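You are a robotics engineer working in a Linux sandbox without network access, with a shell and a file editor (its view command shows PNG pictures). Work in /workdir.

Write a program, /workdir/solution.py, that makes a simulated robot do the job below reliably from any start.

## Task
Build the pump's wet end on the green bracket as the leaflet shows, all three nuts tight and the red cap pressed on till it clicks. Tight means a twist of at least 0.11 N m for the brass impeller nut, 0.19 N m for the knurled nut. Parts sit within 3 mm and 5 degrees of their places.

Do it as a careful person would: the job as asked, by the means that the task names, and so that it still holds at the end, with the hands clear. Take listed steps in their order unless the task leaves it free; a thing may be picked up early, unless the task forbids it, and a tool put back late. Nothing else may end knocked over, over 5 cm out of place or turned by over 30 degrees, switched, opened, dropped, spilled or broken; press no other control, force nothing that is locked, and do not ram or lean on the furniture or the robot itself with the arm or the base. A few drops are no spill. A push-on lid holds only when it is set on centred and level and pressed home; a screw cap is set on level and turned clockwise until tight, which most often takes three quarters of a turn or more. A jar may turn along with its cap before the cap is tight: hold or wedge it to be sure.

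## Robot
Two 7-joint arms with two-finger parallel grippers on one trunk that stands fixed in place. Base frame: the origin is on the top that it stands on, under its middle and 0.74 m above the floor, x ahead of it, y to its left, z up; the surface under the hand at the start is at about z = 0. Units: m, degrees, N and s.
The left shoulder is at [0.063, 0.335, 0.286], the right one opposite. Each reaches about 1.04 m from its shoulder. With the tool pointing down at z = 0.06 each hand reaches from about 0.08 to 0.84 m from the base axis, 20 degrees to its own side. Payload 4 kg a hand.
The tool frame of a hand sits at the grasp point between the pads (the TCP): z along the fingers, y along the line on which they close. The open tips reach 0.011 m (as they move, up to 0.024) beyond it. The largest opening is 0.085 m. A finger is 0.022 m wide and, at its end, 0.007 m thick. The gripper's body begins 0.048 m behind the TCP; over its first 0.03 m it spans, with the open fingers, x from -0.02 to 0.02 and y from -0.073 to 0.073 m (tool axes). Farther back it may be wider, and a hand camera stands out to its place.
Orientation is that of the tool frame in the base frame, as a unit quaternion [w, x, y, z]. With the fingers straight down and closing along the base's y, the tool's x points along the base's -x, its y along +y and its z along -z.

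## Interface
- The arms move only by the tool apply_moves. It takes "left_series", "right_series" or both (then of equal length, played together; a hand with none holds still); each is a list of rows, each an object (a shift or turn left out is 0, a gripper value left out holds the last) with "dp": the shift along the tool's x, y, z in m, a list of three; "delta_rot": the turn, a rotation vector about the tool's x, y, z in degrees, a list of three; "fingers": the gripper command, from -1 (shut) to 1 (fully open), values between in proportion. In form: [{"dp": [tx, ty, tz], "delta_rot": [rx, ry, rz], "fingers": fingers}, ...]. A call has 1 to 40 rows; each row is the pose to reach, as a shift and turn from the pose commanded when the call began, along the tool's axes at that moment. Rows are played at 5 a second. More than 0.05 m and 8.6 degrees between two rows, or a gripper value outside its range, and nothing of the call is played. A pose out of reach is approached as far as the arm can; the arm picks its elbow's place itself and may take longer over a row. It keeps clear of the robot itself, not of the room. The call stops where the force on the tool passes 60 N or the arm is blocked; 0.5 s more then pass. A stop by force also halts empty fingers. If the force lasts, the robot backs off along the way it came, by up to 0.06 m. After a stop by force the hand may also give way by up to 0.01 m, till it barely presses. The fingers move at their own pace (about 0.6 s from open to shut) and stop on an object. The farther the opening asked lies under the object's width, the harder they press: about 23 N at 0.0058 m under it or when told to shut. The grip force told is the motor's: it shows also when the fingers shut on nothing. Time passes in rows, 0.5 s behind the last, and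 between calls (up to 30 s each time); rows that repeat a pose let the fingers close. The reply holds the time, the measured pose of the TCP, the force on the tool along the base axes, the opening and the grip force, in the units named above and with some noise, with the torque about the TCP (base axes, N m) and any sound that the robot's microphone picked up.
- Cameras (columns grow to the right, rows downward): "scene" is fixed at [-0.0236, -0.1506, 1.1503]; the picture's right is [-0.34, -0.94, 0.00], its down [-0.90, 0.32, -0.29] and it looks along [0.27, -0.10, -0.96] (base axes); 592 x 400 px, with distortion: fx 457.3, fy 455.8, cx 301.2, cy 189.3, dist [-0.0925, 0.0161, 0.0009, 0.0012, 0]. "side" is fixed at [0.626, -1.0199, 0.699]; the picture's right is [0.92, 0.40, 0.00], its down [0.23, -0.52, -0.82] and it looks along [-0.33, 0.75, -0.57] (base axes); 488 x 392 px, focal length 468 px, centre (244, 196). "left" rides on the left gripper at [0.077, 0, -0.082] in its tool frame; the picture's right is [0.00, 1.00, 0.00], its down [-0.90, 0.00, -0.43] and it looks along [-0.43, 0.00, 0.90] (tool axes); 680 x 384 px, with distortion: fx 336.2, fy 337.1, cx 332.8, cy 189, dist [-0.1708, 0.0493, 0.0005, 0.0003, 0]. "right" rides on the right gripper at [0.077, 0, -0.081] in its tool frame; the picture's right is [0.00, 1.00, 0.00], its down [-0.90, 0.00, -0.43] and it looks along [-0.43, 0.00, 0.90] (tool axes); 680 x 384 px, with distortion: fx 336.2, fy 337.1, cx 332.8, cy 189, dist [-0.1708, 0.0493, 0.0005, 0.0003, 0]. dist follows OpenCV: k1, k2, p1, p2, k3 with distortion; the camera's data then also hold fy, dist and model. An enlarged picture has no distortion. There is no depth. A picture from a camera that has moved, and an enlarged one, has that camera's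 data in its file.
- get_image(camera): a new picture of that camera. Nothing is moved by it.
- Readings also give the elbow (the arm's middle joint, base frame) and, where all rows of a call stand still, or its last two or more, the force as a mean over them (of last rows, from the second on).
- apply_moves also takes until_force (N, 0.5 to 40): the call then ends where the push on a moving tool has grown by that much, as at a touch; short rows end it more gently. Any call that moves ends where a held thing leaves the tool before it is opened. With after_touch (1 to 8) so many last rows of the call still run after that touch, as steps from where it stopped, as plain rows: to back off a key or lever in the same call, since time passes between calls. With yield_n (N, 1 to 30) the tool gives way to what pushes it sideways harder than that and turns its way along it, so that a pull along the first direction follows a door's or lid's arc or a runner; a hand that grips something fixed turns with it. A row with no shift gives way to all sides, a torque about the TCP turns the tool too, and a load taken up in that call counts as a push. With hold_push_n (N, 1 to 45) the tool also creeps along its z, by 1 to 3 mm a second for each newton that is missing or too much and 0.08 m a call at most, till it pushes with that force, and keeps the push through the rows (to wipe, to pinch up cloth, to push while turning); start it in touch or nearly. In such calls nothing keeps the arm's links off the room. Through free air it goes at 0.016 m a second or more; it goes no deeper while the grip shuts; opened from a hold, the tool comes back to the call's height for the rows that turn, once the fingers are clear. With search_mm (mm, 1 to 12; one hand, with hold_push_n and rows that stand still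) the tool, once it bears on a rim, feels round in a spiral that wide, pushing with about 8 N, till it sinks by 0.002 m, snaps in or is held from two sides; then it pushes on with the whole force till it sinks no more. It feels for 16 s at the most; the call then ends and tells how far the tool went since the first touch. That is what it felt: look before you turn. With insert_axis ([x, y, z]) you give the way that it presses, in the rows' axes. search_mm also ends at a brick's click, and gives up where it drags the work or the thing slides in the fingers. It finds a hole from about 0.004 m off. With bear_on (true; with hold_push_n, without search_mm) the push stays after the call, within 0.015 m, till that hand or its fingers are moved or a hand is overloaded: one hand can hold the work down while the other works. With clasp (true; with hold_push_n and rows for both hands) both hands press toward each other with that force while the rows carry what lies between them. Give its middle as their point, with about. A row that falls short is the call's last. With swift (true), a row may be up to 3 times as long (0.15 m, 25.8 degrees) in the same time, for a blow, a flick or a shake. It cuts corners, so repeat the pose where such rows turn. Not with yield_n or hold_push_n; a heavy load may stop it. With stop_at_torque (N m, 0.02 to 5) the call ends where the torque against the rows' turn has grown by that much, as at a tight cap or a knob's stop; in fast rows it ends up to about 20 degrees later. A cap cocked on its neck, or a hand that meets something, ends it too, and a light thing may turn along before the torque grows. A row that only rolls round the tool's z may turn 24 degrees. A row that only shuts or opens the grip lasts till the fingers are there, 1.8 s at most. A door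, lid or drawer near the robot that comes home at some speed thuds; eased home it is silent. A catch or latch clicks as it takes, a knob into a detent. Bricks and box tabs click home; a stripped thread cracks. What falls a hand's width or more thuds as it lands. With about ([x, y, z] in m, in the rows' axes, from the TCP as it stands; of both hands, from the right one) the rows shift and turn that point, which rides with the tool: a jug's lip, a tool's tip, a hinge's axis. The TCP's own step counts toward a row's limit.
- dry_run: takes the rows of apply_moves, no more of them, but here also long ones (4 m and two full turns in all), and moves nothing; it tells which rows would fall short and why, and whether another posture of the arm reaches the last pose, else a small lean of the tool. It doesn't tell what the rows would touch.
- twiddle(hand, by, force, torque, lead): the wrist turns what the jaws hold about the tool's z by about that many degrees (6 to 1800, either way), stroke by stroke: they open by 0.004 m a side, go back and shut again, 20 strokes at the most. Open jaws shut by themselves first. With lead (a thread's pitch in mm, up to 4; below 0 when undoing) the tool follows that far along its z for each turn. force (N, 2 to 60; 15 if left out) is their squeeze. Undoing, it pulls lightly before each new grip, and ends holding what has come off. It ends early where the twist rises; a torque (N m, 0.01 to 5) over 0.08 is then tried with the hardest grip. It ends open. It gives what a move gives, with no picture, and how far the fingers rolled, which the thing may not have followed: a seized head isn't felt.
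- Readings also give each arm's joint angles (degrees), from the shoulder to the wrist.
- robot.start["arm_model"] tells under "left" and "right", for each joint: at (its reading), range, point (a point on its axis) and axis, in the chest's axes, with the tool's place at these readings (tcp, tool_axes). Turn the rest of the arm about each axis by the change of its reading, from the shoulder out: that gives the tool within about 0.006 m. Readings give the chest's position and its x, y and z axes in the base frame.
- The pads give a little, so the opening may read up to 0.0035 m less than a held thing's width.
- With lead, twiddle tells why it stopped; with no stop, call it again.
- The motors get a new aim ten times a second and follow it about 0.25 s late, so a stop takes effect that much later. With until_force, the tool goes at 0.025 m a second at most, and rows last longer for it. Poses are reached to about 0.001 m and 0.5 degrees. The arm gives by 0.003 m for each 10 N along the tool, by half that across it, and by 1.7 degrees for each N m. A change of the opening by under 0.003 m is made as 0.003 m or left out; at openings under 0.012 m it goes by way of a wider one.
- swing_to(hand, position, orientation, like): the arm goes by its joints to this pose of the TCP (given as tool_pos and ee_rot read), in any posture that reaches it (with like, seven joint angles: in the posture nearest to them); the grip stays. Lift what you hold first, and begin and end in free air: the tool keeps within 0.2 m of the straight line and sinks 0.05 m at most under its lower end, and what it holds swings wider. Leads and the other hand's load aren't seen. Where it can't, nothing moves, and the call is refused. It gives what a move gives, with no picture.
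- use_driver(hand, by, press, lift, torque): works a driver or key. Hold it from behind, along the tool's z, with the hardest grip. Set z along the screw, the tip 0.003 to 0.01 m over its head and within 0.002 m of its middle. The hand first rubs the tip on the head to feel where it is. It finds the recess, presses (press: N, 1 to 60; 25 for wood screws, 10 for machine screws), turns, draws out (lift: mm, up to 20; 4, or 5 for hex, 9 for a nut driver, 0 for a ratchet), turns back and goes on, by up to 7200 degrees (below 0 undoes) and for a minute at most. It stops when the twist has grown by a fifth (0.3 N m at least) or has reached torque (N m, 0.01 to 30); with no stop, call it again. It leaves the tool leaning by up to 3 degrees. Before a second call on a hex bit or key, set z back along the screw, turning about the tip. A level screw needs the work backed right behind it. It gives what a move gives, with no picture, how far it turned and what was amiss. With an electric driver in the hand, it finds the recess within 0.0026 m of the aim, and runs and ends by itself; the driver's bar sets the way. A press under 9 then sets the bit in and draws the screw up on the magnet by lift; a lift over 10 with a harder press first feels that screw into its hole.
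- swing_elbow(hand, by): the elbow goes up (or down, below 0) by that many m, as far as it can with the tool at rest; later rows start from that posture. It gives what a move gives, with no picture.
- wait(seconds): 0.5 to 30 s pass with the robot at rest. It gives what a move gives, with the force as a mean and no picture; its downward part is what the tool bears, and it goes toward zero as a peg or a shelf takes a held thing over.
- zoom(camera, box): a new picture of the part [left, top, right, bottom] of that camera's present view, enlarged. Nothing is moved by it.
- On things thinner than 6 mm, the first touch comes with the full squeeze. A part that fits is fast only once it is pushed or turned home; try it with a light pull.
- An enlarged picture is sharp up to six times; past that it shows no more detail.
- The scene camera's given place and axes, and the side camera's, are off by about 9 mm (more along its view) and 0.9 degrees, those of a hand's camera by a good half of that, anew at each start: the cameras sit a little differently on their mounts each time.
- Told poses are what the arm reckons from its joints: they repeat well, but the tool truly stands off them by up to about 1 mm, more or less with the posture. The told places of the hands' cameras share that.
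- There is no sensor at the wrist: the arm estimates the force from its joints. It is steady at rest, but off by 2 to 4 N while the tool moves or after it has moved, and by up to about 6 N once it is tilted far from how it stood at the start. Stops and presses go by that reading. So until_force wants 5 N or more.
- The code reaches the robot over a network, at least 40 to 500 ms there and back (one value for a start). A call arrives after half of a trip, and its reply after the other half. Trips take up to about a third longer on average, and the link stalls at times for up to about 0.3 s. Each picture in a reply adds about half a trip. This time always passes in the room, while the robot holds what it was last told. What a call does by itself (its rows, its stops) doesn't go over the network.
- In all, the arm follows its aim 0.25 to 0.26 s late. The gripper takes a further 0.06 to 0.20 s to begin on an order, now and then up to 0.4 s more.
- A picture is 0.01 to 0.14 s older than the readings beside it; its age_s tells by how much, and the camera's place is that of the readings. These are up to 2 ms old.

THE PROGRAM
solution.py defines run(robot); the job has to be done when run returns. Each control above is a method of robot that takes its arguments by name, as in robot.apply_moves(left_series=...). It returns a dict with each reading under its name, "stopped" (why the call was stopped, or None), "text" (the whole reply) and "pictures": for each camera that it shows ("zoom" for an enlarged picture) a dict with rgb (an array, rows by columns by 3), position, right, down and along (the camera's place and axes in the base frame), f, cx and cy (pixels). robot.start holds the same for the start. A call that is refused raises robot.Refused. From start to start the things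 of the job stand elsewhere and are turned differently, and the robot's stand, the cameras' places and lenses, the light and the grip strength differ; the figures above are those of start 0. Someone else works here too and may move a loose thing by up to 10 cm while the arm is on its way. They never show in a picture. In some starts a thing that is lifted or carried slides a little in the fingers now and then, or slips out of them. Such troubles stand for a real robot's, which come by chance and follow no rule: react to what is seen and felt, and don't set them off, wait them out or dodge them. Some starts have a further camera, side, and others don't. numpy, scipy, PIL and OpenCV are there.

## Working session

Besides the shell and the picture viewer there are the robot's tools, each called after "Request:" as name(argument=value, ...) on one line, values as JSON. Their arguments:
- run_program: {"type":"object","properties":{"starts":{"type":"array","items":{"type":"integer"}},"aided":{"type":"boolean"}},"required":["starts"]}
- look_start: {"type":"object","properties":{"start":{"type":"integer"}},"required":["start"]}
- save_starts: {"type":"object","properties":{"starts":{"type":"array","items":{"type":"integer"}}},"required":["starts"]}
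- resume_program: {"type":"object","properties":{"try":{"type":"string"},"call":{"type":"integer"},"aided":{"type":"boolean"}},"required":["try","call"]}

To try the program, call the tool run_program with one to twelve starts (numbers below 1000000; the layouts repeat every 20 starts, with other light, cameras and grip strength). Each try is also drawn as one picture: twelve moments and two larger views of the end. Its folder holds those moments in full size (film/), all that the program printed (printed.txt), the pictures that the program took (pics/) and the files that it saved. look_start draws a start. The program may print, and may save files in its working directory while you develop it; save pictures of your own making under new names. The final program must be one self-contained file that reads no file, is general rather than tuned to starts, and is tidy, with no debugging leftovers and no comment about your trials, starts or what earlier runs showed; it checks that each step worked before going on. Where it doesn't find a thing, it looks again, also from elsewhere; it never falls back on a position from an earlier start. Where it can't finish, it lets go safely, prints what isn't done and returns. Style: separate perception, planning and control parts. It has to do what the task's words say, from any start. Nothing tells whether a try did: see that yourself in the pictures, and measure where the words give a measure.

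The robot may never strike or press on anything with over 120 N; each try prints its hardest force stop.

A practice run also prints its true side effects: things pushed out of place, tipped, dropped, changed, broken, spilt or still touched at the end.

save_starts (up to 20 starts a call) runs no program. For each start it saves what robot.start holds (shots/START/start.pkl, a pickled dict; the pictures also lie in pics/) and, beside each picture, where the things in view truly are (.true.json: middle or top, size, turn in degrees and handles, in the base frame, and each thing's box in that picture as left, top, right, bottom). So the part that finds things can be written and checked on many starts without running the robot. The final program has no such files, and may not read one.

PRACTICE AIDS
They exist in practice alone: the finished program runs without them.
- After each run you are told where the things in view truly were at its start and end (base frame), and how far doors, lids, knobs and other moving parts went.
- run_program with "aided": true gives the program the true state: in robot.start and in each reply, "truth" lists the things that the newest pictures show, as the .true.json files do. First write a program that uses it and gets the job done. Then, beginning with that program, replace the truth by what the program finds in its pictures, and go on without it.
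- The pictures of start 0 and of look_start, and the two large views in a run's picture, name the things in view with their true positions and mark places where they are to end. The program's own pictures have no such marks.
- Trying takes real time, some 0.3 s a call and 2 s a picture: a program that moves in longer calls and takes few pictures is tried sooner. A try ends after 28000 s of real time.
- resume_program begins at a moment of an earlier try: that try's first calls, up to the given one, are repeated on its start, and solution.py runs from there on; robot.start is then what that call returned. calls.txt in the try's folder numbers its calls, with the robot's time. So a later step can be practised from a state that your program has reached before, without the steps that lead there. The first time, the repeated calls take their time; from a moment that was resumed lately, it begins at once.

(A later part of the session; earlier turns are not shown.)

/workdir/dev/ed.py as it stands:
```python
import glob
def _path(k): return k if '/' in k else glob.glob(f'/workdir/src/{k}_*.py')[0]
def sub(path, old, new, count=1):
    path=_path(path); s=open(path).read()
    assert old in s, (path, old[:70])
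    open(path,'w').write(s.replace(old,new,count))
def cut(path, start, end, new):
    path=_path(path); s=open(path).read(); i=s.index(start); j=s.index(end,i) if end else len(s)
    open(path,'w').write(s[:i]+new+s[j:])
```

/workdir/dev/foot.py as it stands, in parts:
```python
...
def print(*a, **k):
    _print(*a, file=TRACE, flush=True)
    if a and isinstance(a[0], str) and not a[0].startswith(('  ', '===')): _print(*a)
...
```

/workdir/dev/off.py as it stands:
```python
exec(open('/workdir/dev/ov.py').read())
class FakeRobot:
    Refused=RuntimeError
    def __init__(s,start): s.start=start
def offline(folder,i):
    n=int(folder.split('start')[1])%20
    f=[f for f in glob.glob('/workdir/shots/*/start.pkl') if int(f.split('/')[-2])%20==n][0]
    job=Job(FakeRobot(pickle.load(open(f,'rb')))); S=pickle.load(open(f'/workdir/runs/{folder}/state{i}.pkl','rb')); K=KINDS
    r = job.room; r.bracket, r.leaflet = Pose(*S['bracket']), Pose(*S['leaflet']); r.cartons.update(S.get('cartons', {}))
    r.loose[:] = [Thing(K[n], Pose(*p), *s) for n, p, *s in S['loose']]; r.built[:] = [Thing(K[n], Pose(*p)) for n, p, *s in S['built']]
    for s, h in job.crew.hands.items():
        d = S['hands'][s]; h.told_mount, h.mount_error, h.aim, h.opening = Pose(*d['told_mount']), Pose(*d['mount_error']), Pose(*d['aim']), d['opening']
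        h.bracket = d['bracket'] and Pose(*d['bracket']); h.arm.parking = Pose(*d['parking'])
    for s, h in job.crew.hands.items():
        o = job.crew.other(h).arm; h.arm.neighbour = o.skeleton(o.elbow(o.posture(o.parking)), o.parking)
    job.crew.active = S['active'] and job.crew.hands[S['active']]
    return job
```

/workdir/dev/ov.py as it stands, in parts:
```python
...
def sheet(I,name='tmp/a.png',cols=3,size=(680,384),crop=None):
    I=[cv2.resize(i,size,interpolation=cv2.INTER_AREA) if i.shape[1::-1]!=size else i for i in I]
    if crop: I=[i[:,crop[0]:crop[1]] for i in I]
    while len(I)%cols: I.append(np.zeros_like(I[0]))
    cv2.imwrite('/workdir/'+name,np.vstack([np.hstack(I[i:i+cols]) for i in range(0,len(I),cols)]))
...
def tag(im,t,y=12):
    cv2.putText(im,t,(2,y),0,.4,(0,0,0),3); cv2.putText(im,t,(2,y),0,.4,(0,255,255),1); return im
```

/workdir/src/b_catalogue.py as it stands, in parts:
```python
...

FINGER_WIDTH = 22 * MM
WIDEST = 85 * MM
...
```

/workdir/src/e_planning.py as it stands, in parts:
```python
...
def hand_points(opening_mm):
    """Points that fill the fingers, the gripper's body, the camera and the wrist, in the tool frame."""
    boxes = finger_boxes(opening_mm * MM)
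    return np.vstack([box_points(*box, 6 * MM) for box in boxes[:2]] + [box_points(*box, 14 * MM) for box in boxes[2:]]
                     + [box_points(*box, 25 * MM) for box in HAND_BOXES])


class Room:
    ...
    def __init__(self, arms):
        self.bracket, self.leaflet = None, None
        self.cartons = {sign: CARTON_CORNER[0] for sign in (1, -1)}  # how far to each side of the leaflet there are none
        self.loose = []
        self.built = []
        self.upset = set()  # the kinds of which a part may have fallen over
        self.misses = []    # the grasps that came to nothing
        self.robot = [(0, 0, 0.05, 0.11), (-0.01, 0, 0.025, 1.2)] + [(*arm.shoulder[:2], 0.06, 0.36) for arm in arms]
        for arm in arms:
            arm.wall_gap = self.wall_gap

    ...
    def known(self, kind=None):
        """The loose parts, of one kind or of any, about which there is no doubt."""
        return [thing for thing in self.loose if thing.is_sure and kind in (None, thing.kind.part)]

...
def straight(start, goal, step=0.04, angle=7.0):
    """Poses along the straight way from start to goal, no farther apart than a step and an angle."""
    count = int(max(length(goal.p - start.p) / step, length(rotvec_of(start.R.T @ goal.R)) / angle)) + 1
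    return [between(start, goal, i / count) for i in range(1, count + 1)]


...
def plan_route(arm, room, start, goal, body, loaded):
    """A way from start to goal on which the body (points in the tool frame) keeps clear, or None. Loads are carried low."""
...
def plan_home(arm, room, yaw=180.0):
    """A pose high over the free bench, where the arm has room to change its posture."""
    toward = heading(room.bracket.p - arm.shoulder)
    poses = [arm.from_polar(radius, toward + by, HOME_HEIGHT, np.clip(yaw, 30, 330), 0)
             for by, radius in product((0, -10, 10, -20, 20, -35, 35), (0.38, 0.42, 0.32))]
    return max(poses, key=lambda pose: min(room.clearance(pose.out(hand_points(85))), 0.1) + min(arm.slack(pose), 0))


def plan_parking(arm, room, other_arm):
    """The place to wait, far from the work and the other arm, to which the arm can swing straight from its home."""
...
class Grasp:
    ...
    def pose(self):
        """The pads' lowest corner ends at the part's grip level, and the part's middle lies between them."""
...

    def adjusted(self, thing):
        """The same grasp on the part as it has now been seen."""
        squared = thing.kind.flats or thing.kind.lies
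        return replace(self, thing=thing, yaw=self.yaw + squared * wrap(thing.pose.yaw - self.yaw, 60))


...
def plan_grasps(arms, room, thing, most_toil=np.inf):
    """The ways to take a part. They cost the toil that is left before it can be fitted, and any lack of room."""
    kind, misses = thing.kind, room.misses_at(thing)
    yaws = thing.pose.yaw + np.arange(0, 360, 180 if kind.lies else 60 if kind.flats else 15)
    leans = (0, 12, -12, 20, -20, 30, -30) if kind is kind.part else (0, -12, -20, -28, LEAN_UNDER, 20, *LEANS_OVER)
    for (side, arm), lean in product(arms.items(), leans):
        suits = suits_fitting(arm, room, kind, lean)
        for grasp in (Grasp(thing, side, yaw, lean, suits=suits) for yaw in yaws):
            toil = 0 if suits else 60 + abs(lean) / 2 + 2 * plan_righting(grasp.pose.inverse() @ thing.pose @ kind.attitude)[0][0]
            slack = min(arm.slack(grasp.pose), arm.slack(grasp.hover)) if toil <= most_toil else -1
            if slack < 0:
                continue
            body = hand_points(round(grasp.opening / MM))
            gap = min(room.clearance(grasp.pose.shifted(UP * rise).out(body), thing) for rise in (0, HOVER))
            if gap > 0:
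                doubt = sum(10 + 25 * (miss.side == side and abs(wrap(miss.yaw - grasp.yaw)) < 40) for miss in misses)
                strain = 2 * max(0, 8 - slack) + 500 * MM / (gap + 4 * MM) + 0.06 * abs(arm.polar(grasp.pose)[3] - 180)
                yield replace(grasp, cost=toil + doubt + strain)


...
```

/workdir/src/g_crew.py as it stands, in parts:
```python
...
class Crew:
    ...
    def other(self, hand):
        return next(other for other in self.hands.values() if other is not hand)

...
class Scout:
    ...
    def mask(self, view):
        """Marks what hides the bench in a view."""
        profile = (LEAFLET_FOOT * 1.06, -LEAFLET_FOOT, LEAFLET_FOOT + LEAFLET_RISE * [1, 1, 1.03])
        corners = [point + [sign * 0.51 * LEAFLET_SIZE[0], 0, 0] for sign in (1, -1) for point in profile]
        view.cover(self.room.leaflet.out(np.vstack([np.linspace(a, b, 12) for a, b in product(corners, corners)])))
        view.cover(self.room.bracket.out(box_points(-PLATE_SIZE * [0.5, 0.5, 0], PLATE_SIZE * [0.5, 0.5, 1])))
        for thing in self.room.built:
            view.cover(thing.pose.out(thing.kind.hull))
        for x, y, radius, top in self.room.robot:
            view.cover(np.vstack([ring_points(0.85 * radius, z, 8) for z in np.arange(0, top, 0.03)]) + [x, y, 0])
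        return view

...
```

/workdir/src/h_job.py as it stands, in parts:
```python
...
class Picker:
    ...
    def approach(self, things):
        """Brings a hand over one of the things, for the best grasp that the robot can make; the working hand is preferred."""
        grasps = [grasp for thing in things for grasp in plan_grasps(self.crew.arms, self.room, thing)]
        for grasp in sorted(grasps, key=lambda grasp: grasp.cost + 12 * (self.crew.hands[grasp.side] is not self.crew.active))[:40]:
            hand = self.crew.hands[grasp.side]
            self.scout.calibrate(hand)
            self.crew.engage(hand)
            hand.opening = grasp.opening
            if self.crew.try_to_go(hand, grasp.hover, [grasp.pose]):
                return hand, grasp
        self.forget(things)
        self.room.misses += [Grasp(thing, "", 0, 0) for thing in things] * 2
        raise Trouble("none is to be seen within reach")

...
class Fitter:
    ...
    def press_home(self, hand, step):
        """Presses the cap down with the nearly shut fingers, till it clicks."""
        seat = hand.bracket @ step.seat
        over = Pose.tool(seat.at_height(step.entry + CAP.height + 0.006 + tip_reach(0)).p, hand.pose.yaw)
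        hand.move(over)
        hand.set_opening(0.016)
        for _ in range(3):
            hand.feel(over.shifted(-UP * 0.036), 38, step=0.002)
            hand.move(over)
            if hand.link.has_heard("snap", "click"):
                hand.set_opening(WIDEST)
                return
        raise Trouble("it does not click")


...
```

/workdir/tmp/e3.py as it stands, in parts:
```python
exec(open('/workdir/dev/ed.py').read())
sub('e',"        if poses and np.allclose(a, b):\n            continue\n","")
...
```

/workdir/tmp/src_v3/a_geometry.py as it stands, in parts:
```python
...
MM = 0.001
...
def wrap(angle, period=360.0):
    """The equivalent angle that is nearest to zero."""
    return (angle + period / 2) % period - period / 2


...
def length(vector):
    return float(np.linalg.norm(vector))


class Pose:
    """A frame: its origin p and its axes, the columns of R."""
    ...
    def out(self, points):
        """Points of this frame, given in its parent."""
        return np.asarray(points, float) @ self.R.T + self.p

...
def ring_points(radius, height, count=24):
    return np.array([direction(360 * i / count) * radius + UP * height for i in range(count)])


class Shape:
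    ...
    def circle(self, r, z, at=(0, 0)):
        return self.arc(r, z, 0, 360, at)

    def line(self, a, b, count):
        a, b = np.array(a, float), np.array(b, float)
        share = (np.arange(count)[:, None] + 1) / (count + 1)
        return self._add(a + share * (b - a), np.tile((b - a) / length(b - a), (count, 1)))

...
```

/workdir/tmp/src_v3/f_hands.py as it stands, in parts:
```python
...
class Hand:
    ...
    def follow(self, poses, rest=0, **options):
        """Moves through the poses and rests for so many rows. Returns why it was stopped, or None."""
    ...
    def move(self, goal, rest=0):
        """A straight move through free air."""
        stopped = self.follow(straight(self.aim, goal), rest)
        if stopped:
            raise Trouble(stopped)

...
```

View /workdir/tmp/a.png

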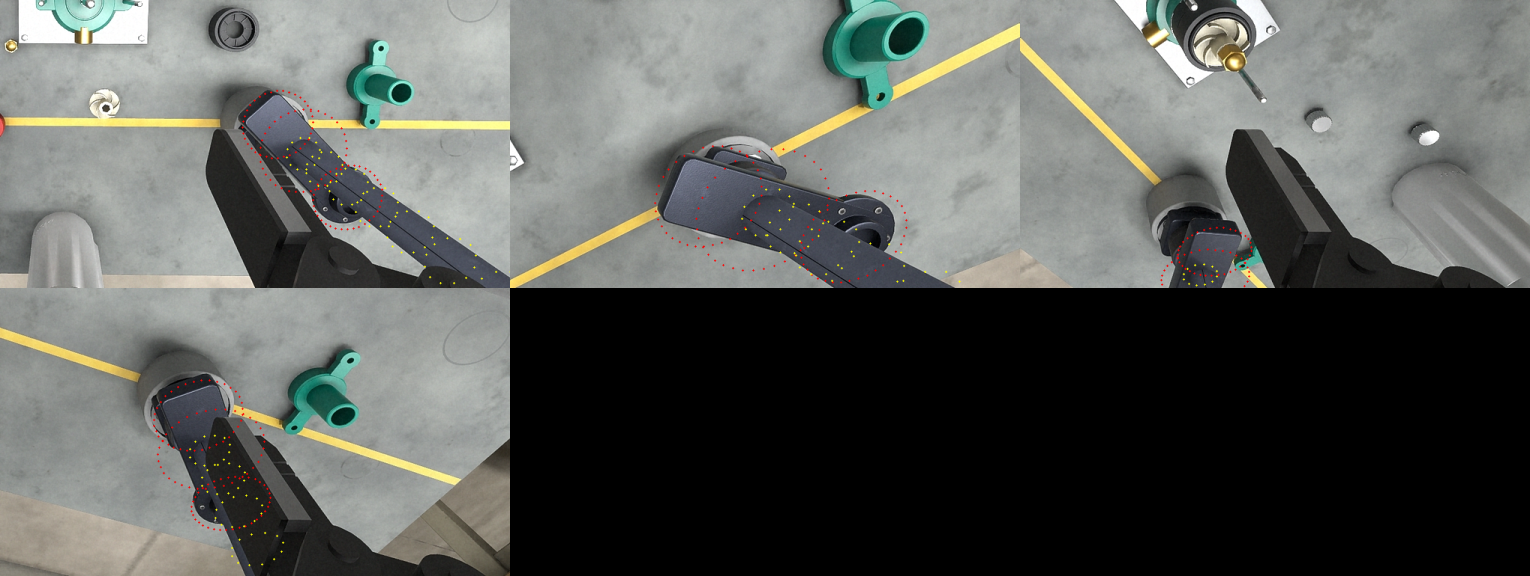

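```bash
cd /workdir; cat > tmp/e4.py <<'E'
exec(open('/workdir/dev/ed.py').read())
sub('e',"""[(0, 0, 0.05, 0.11), (-0.01, 0, 0.025, 1.2)] + [(*arm.shoulder[:2], 0.06, 0.36) for arm in arms]""",
"""[*ROBOT_STAND, *((*arm.shoulder[:2], 0.06, 0.36) for arm in arms)]""")
sub('b',"FINGER_WIDTH = 22 * MM","""# The robot's own foot, the plate over it and its slanting post, as upright cylinders: x, y, radius and top.
ROBOT_STAND = ((0, 0, 0.052, 0.11), (0.048, 0, 0.032, 0.11), (-0.09, 0, 0.04, 0.11),
               *((0.02 - 0.27 * top, 0, 0.028, top) for top in (0.18, 0.28, 0.38, 0.48, 0.6)))
FINGER_WIDTH = 22 * MM""")
sub('g',"ring_points(0.85 * radius, z, 8) for z in np.arange(0, top, 0.03)","ring_points(radius, z, 8) for z in np.linspace(0, top, 12)")
sub('e',"""                doubt = sum(10 + 25 * (miss.side == side and abs(wrap(miss.yaw - grasp.yaw)) < 40) for miss in misses)
""","""                doubt = sum(10 + grasp.likeness(miss) for miss in misses)
""")
sub('e',"""    def adjusted(self, thing):""",'''    def likeness(self, other):
        """What it adds to this grasp's cost that the other one has failed."""
        if other.side != self.side or length(other.thing.pose.p - self.thing.pose.p) > 0.015:
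            return 0
        return 3 + 7 * (other.lean == self.lean) + 15 * (abs(wrap(other.yaw - self.yaw)) < 40)

    def adjusted(self, thing):''')
cut('h',"        grasps = [grasp for thing in things for grasp in plan_grasps(","            hand = self.crew.hands[grasp.side]","""        costs = {grasp: grasp.cost for thing in things for grasp in plan_grasps(self.crew.arms, self.room, thing)}
        for _ in range(min(len(costs), 50)):
            grasp = min(costs, key=lambda grasp: costs[grasp] + 12 * (self.crew.hands[grasp.side] is not self.crew.active))
            costs = {other: cost + other.likeness(grasp) for other, cost in costs.items() if other is not grasp}
""")
sub('h',"""            hand.move(over)
            if hand.link.has_heard""","""            hand.follow(straight(hand.aim, over))
            if hand.link.has_heard""")
E
python tmp/e4.py; cat > tmp/o1.py <<'E'
exec(open('/workdir/dev/off.py').read()); import time
for f in sorted(glob.glob('/workdir/runs/02[67]_*/state0.pkl')):
  job=offline(f.split('/')[-2],0); room=job.room; arms=job.crew.arms
  for t in room.known():
    if length(t.pose.p)>.19 and min(length((t.pose.p-a.shoulder)[:2]) for a in arms.values())>.16: continue
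    costs={g:g.cost for g in plan_grasps(arms,room,t)}; n=len(costs); t0=time.time(); r=None
    for i in range(min(n,50)):
        g=min(costs,key=costs.get); costs={o:c+o.likeness(g) for o,c in costs.items() if o is not g}
        arm=arms[g.side]; r=plan_route(arm,room,plan_home(arm,room),g.hover,hand_points(85),None)
        if r: break
    print(f.split('/')[-2],t.kind.name,(t.pose.p[:2]*1e3).round(),n,*((i,g.side,g.lean,round(g.yaw),round(g.cost),r and len(r),round(time.time()-t0,1)) if n else ()))
E
python tmp/o1.py
```

```text
026_start50 impeller [167.   6.] 43 0 left 0 164 14 11 0.0
026_start50 spring seal [57. 67.] 6 0 right -12 240 117 19 0.6
026_start51 ceramic seal ring [ 77. 156.] 27 0 right -12 135 113 17 0.1
026_start51 seal chamber [-65. 232.] 37 36 right -30 60 192 None 33.8
026_start51 impeller [  31. -106.] 0
026_start51 brass nut [ 85. 106.] 11 0 right 0 191 47 10 0.0
026_start51 spring seal [172. 231.] 13 0 left -30 150 91 11 0.0
026_start52 red cap [122.  58.] 66 0 right 0 225 20 10 0.0
026_start52 diffuser ring [ 202. -261.] 35 0 right -30 195 93 12 0.0
026_start52 impeller [189. 360.] 2 0 left -30 195 91 16 0.0
026_start52 impeller [100. 151.] 8 0 right -12 149 97 14 0.0
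026_start53 inlet cover [ 166. -393.] 7 0 right -30 -207 92 14 0.0
026_start53 seal chamber [ 124. -116.] 101 0 right -20 225 17 12 0.0
026_start53 knurled nut [ 131. -218.] 14 0 right -30 243 106 12 0.0
027_start54 spring seal [79. 30.] 2 0 right -12 225 184 10 0.0
027_start54 diffuser ring [170.  37.] 130 0 right 0 330 43 13 0.0
027_start54 diffuser ring [130. -70.] 127 0 left 0 135 18 10 0.0
027_start54 seal chamber [ 23. 179.] 16 1 right -20 150 37 14 1.1
027_start55 spring seal [ 106. -122.] 91 0 left 0 150 23 11 0.0
027_start55 ceramic seal ring [160.  63.] 158 0 right 0 240 12 14 0.0
027_start56 diffuser ring [ 187. -262.] 22 0 right -30 195 93 12 0.0
027_start56 seal chamber [164. 419.] 11 0 left -20 225 32 18 0.0
027_start56 spring seal [194. 349.] 14 0 left -30 165 107 14 0.0
027_start57 diffuser ring [124. -63.] 87 0 left 0 135 17 10 0.0
027_start57 inlet cover [ -73. -150.] 90 49 left 30 -151 116 None 58.9
027_start57 knurled nut [ 155. -271.] 5 0 right -30 227 115 12 0.0
027_start59 impeller [85. 88.] 10 0 right 0 236 33 12 0.0
```

```bash
cd /workdir; python - <<'E'
exec(open('/workdir/dev/ed.py').read())
sub('/workdir/dev/off.py',"; h.arm.parking = Pose(*d['parking'])\n","\n    for s, h in job.crew.hands.items(): h.arm.parking = plan_parking(h.arm, r, job.crew.other(h).arm)\n")
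open('/workdir/dev/off.py','a').write('''
FOLDERS={}
for f in sorted(glob.glob('/workdir/runs/0[12]*/state0.pkl')): FOLDERS[int(f.split('/')[-2].split('start')[1])%20]=f.split('/')[-2]
''')
E
cat > tmp/o4.py <<'E'
exec(open('/workdir/dev/off.py').read())
print(sorted(FOLDERS)); I=[]
for n in sorted(FOLDERS):
    job=offline(FOLDERS[n],0); room=job.room; arms=job.crew.arms
    im=np.full((300,300,3),255,np.uint8); P=lambda p:(int(150-p[1]*190),int(200-p[0]*190))
    cv2.polylines(im,[np.array([P(q) for q in room.leaflet.out([[-.64,.096,0],[.64,.096,0],[.64,-.7,0],[-.64,-.7,0]])])],True,(150,150,150))
    cv2.polylines(im,[np.array([P(q) for q in room.leaflet.out([[-.21,.096,0],[.21,.096,0],[.21,-.096,0],[-.21,-.096,0]])])],True,(0,150,0))
    for x,y,r,t in room.robot: cv2.circle(im,P((x,y)),int(r*190),(0,0,0))
    cv2.circle(im,P(room.bracket.p),10,(0,150,0),-1)
    for a in arms.values(): cv2.line(im,P(a.shoulder),P(a.parking.p),(255,0,0),3)
    for t in room.known():
        G=list(islice(plan_grasps(arms,room,t,0),1)); H=G or list(islice(plan_grasps(arms,room,t),1))
        cv2.circle(im,P(t.pose.p),4,(0,200,0) if G else (0,160,255) if H else (0,0,255),-1)
    I.append(tag(im,f'{n} {len(room.known())}'))
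sheet(I,cols=5,size=(300,300))
E
python tmp/o4.py
```

```text
[0, 1, 2, 3, 4, 5, 6, 7, 8, 9, 10, 11, 12, 13, 14, 15, 16, 17, 18, 19]
```

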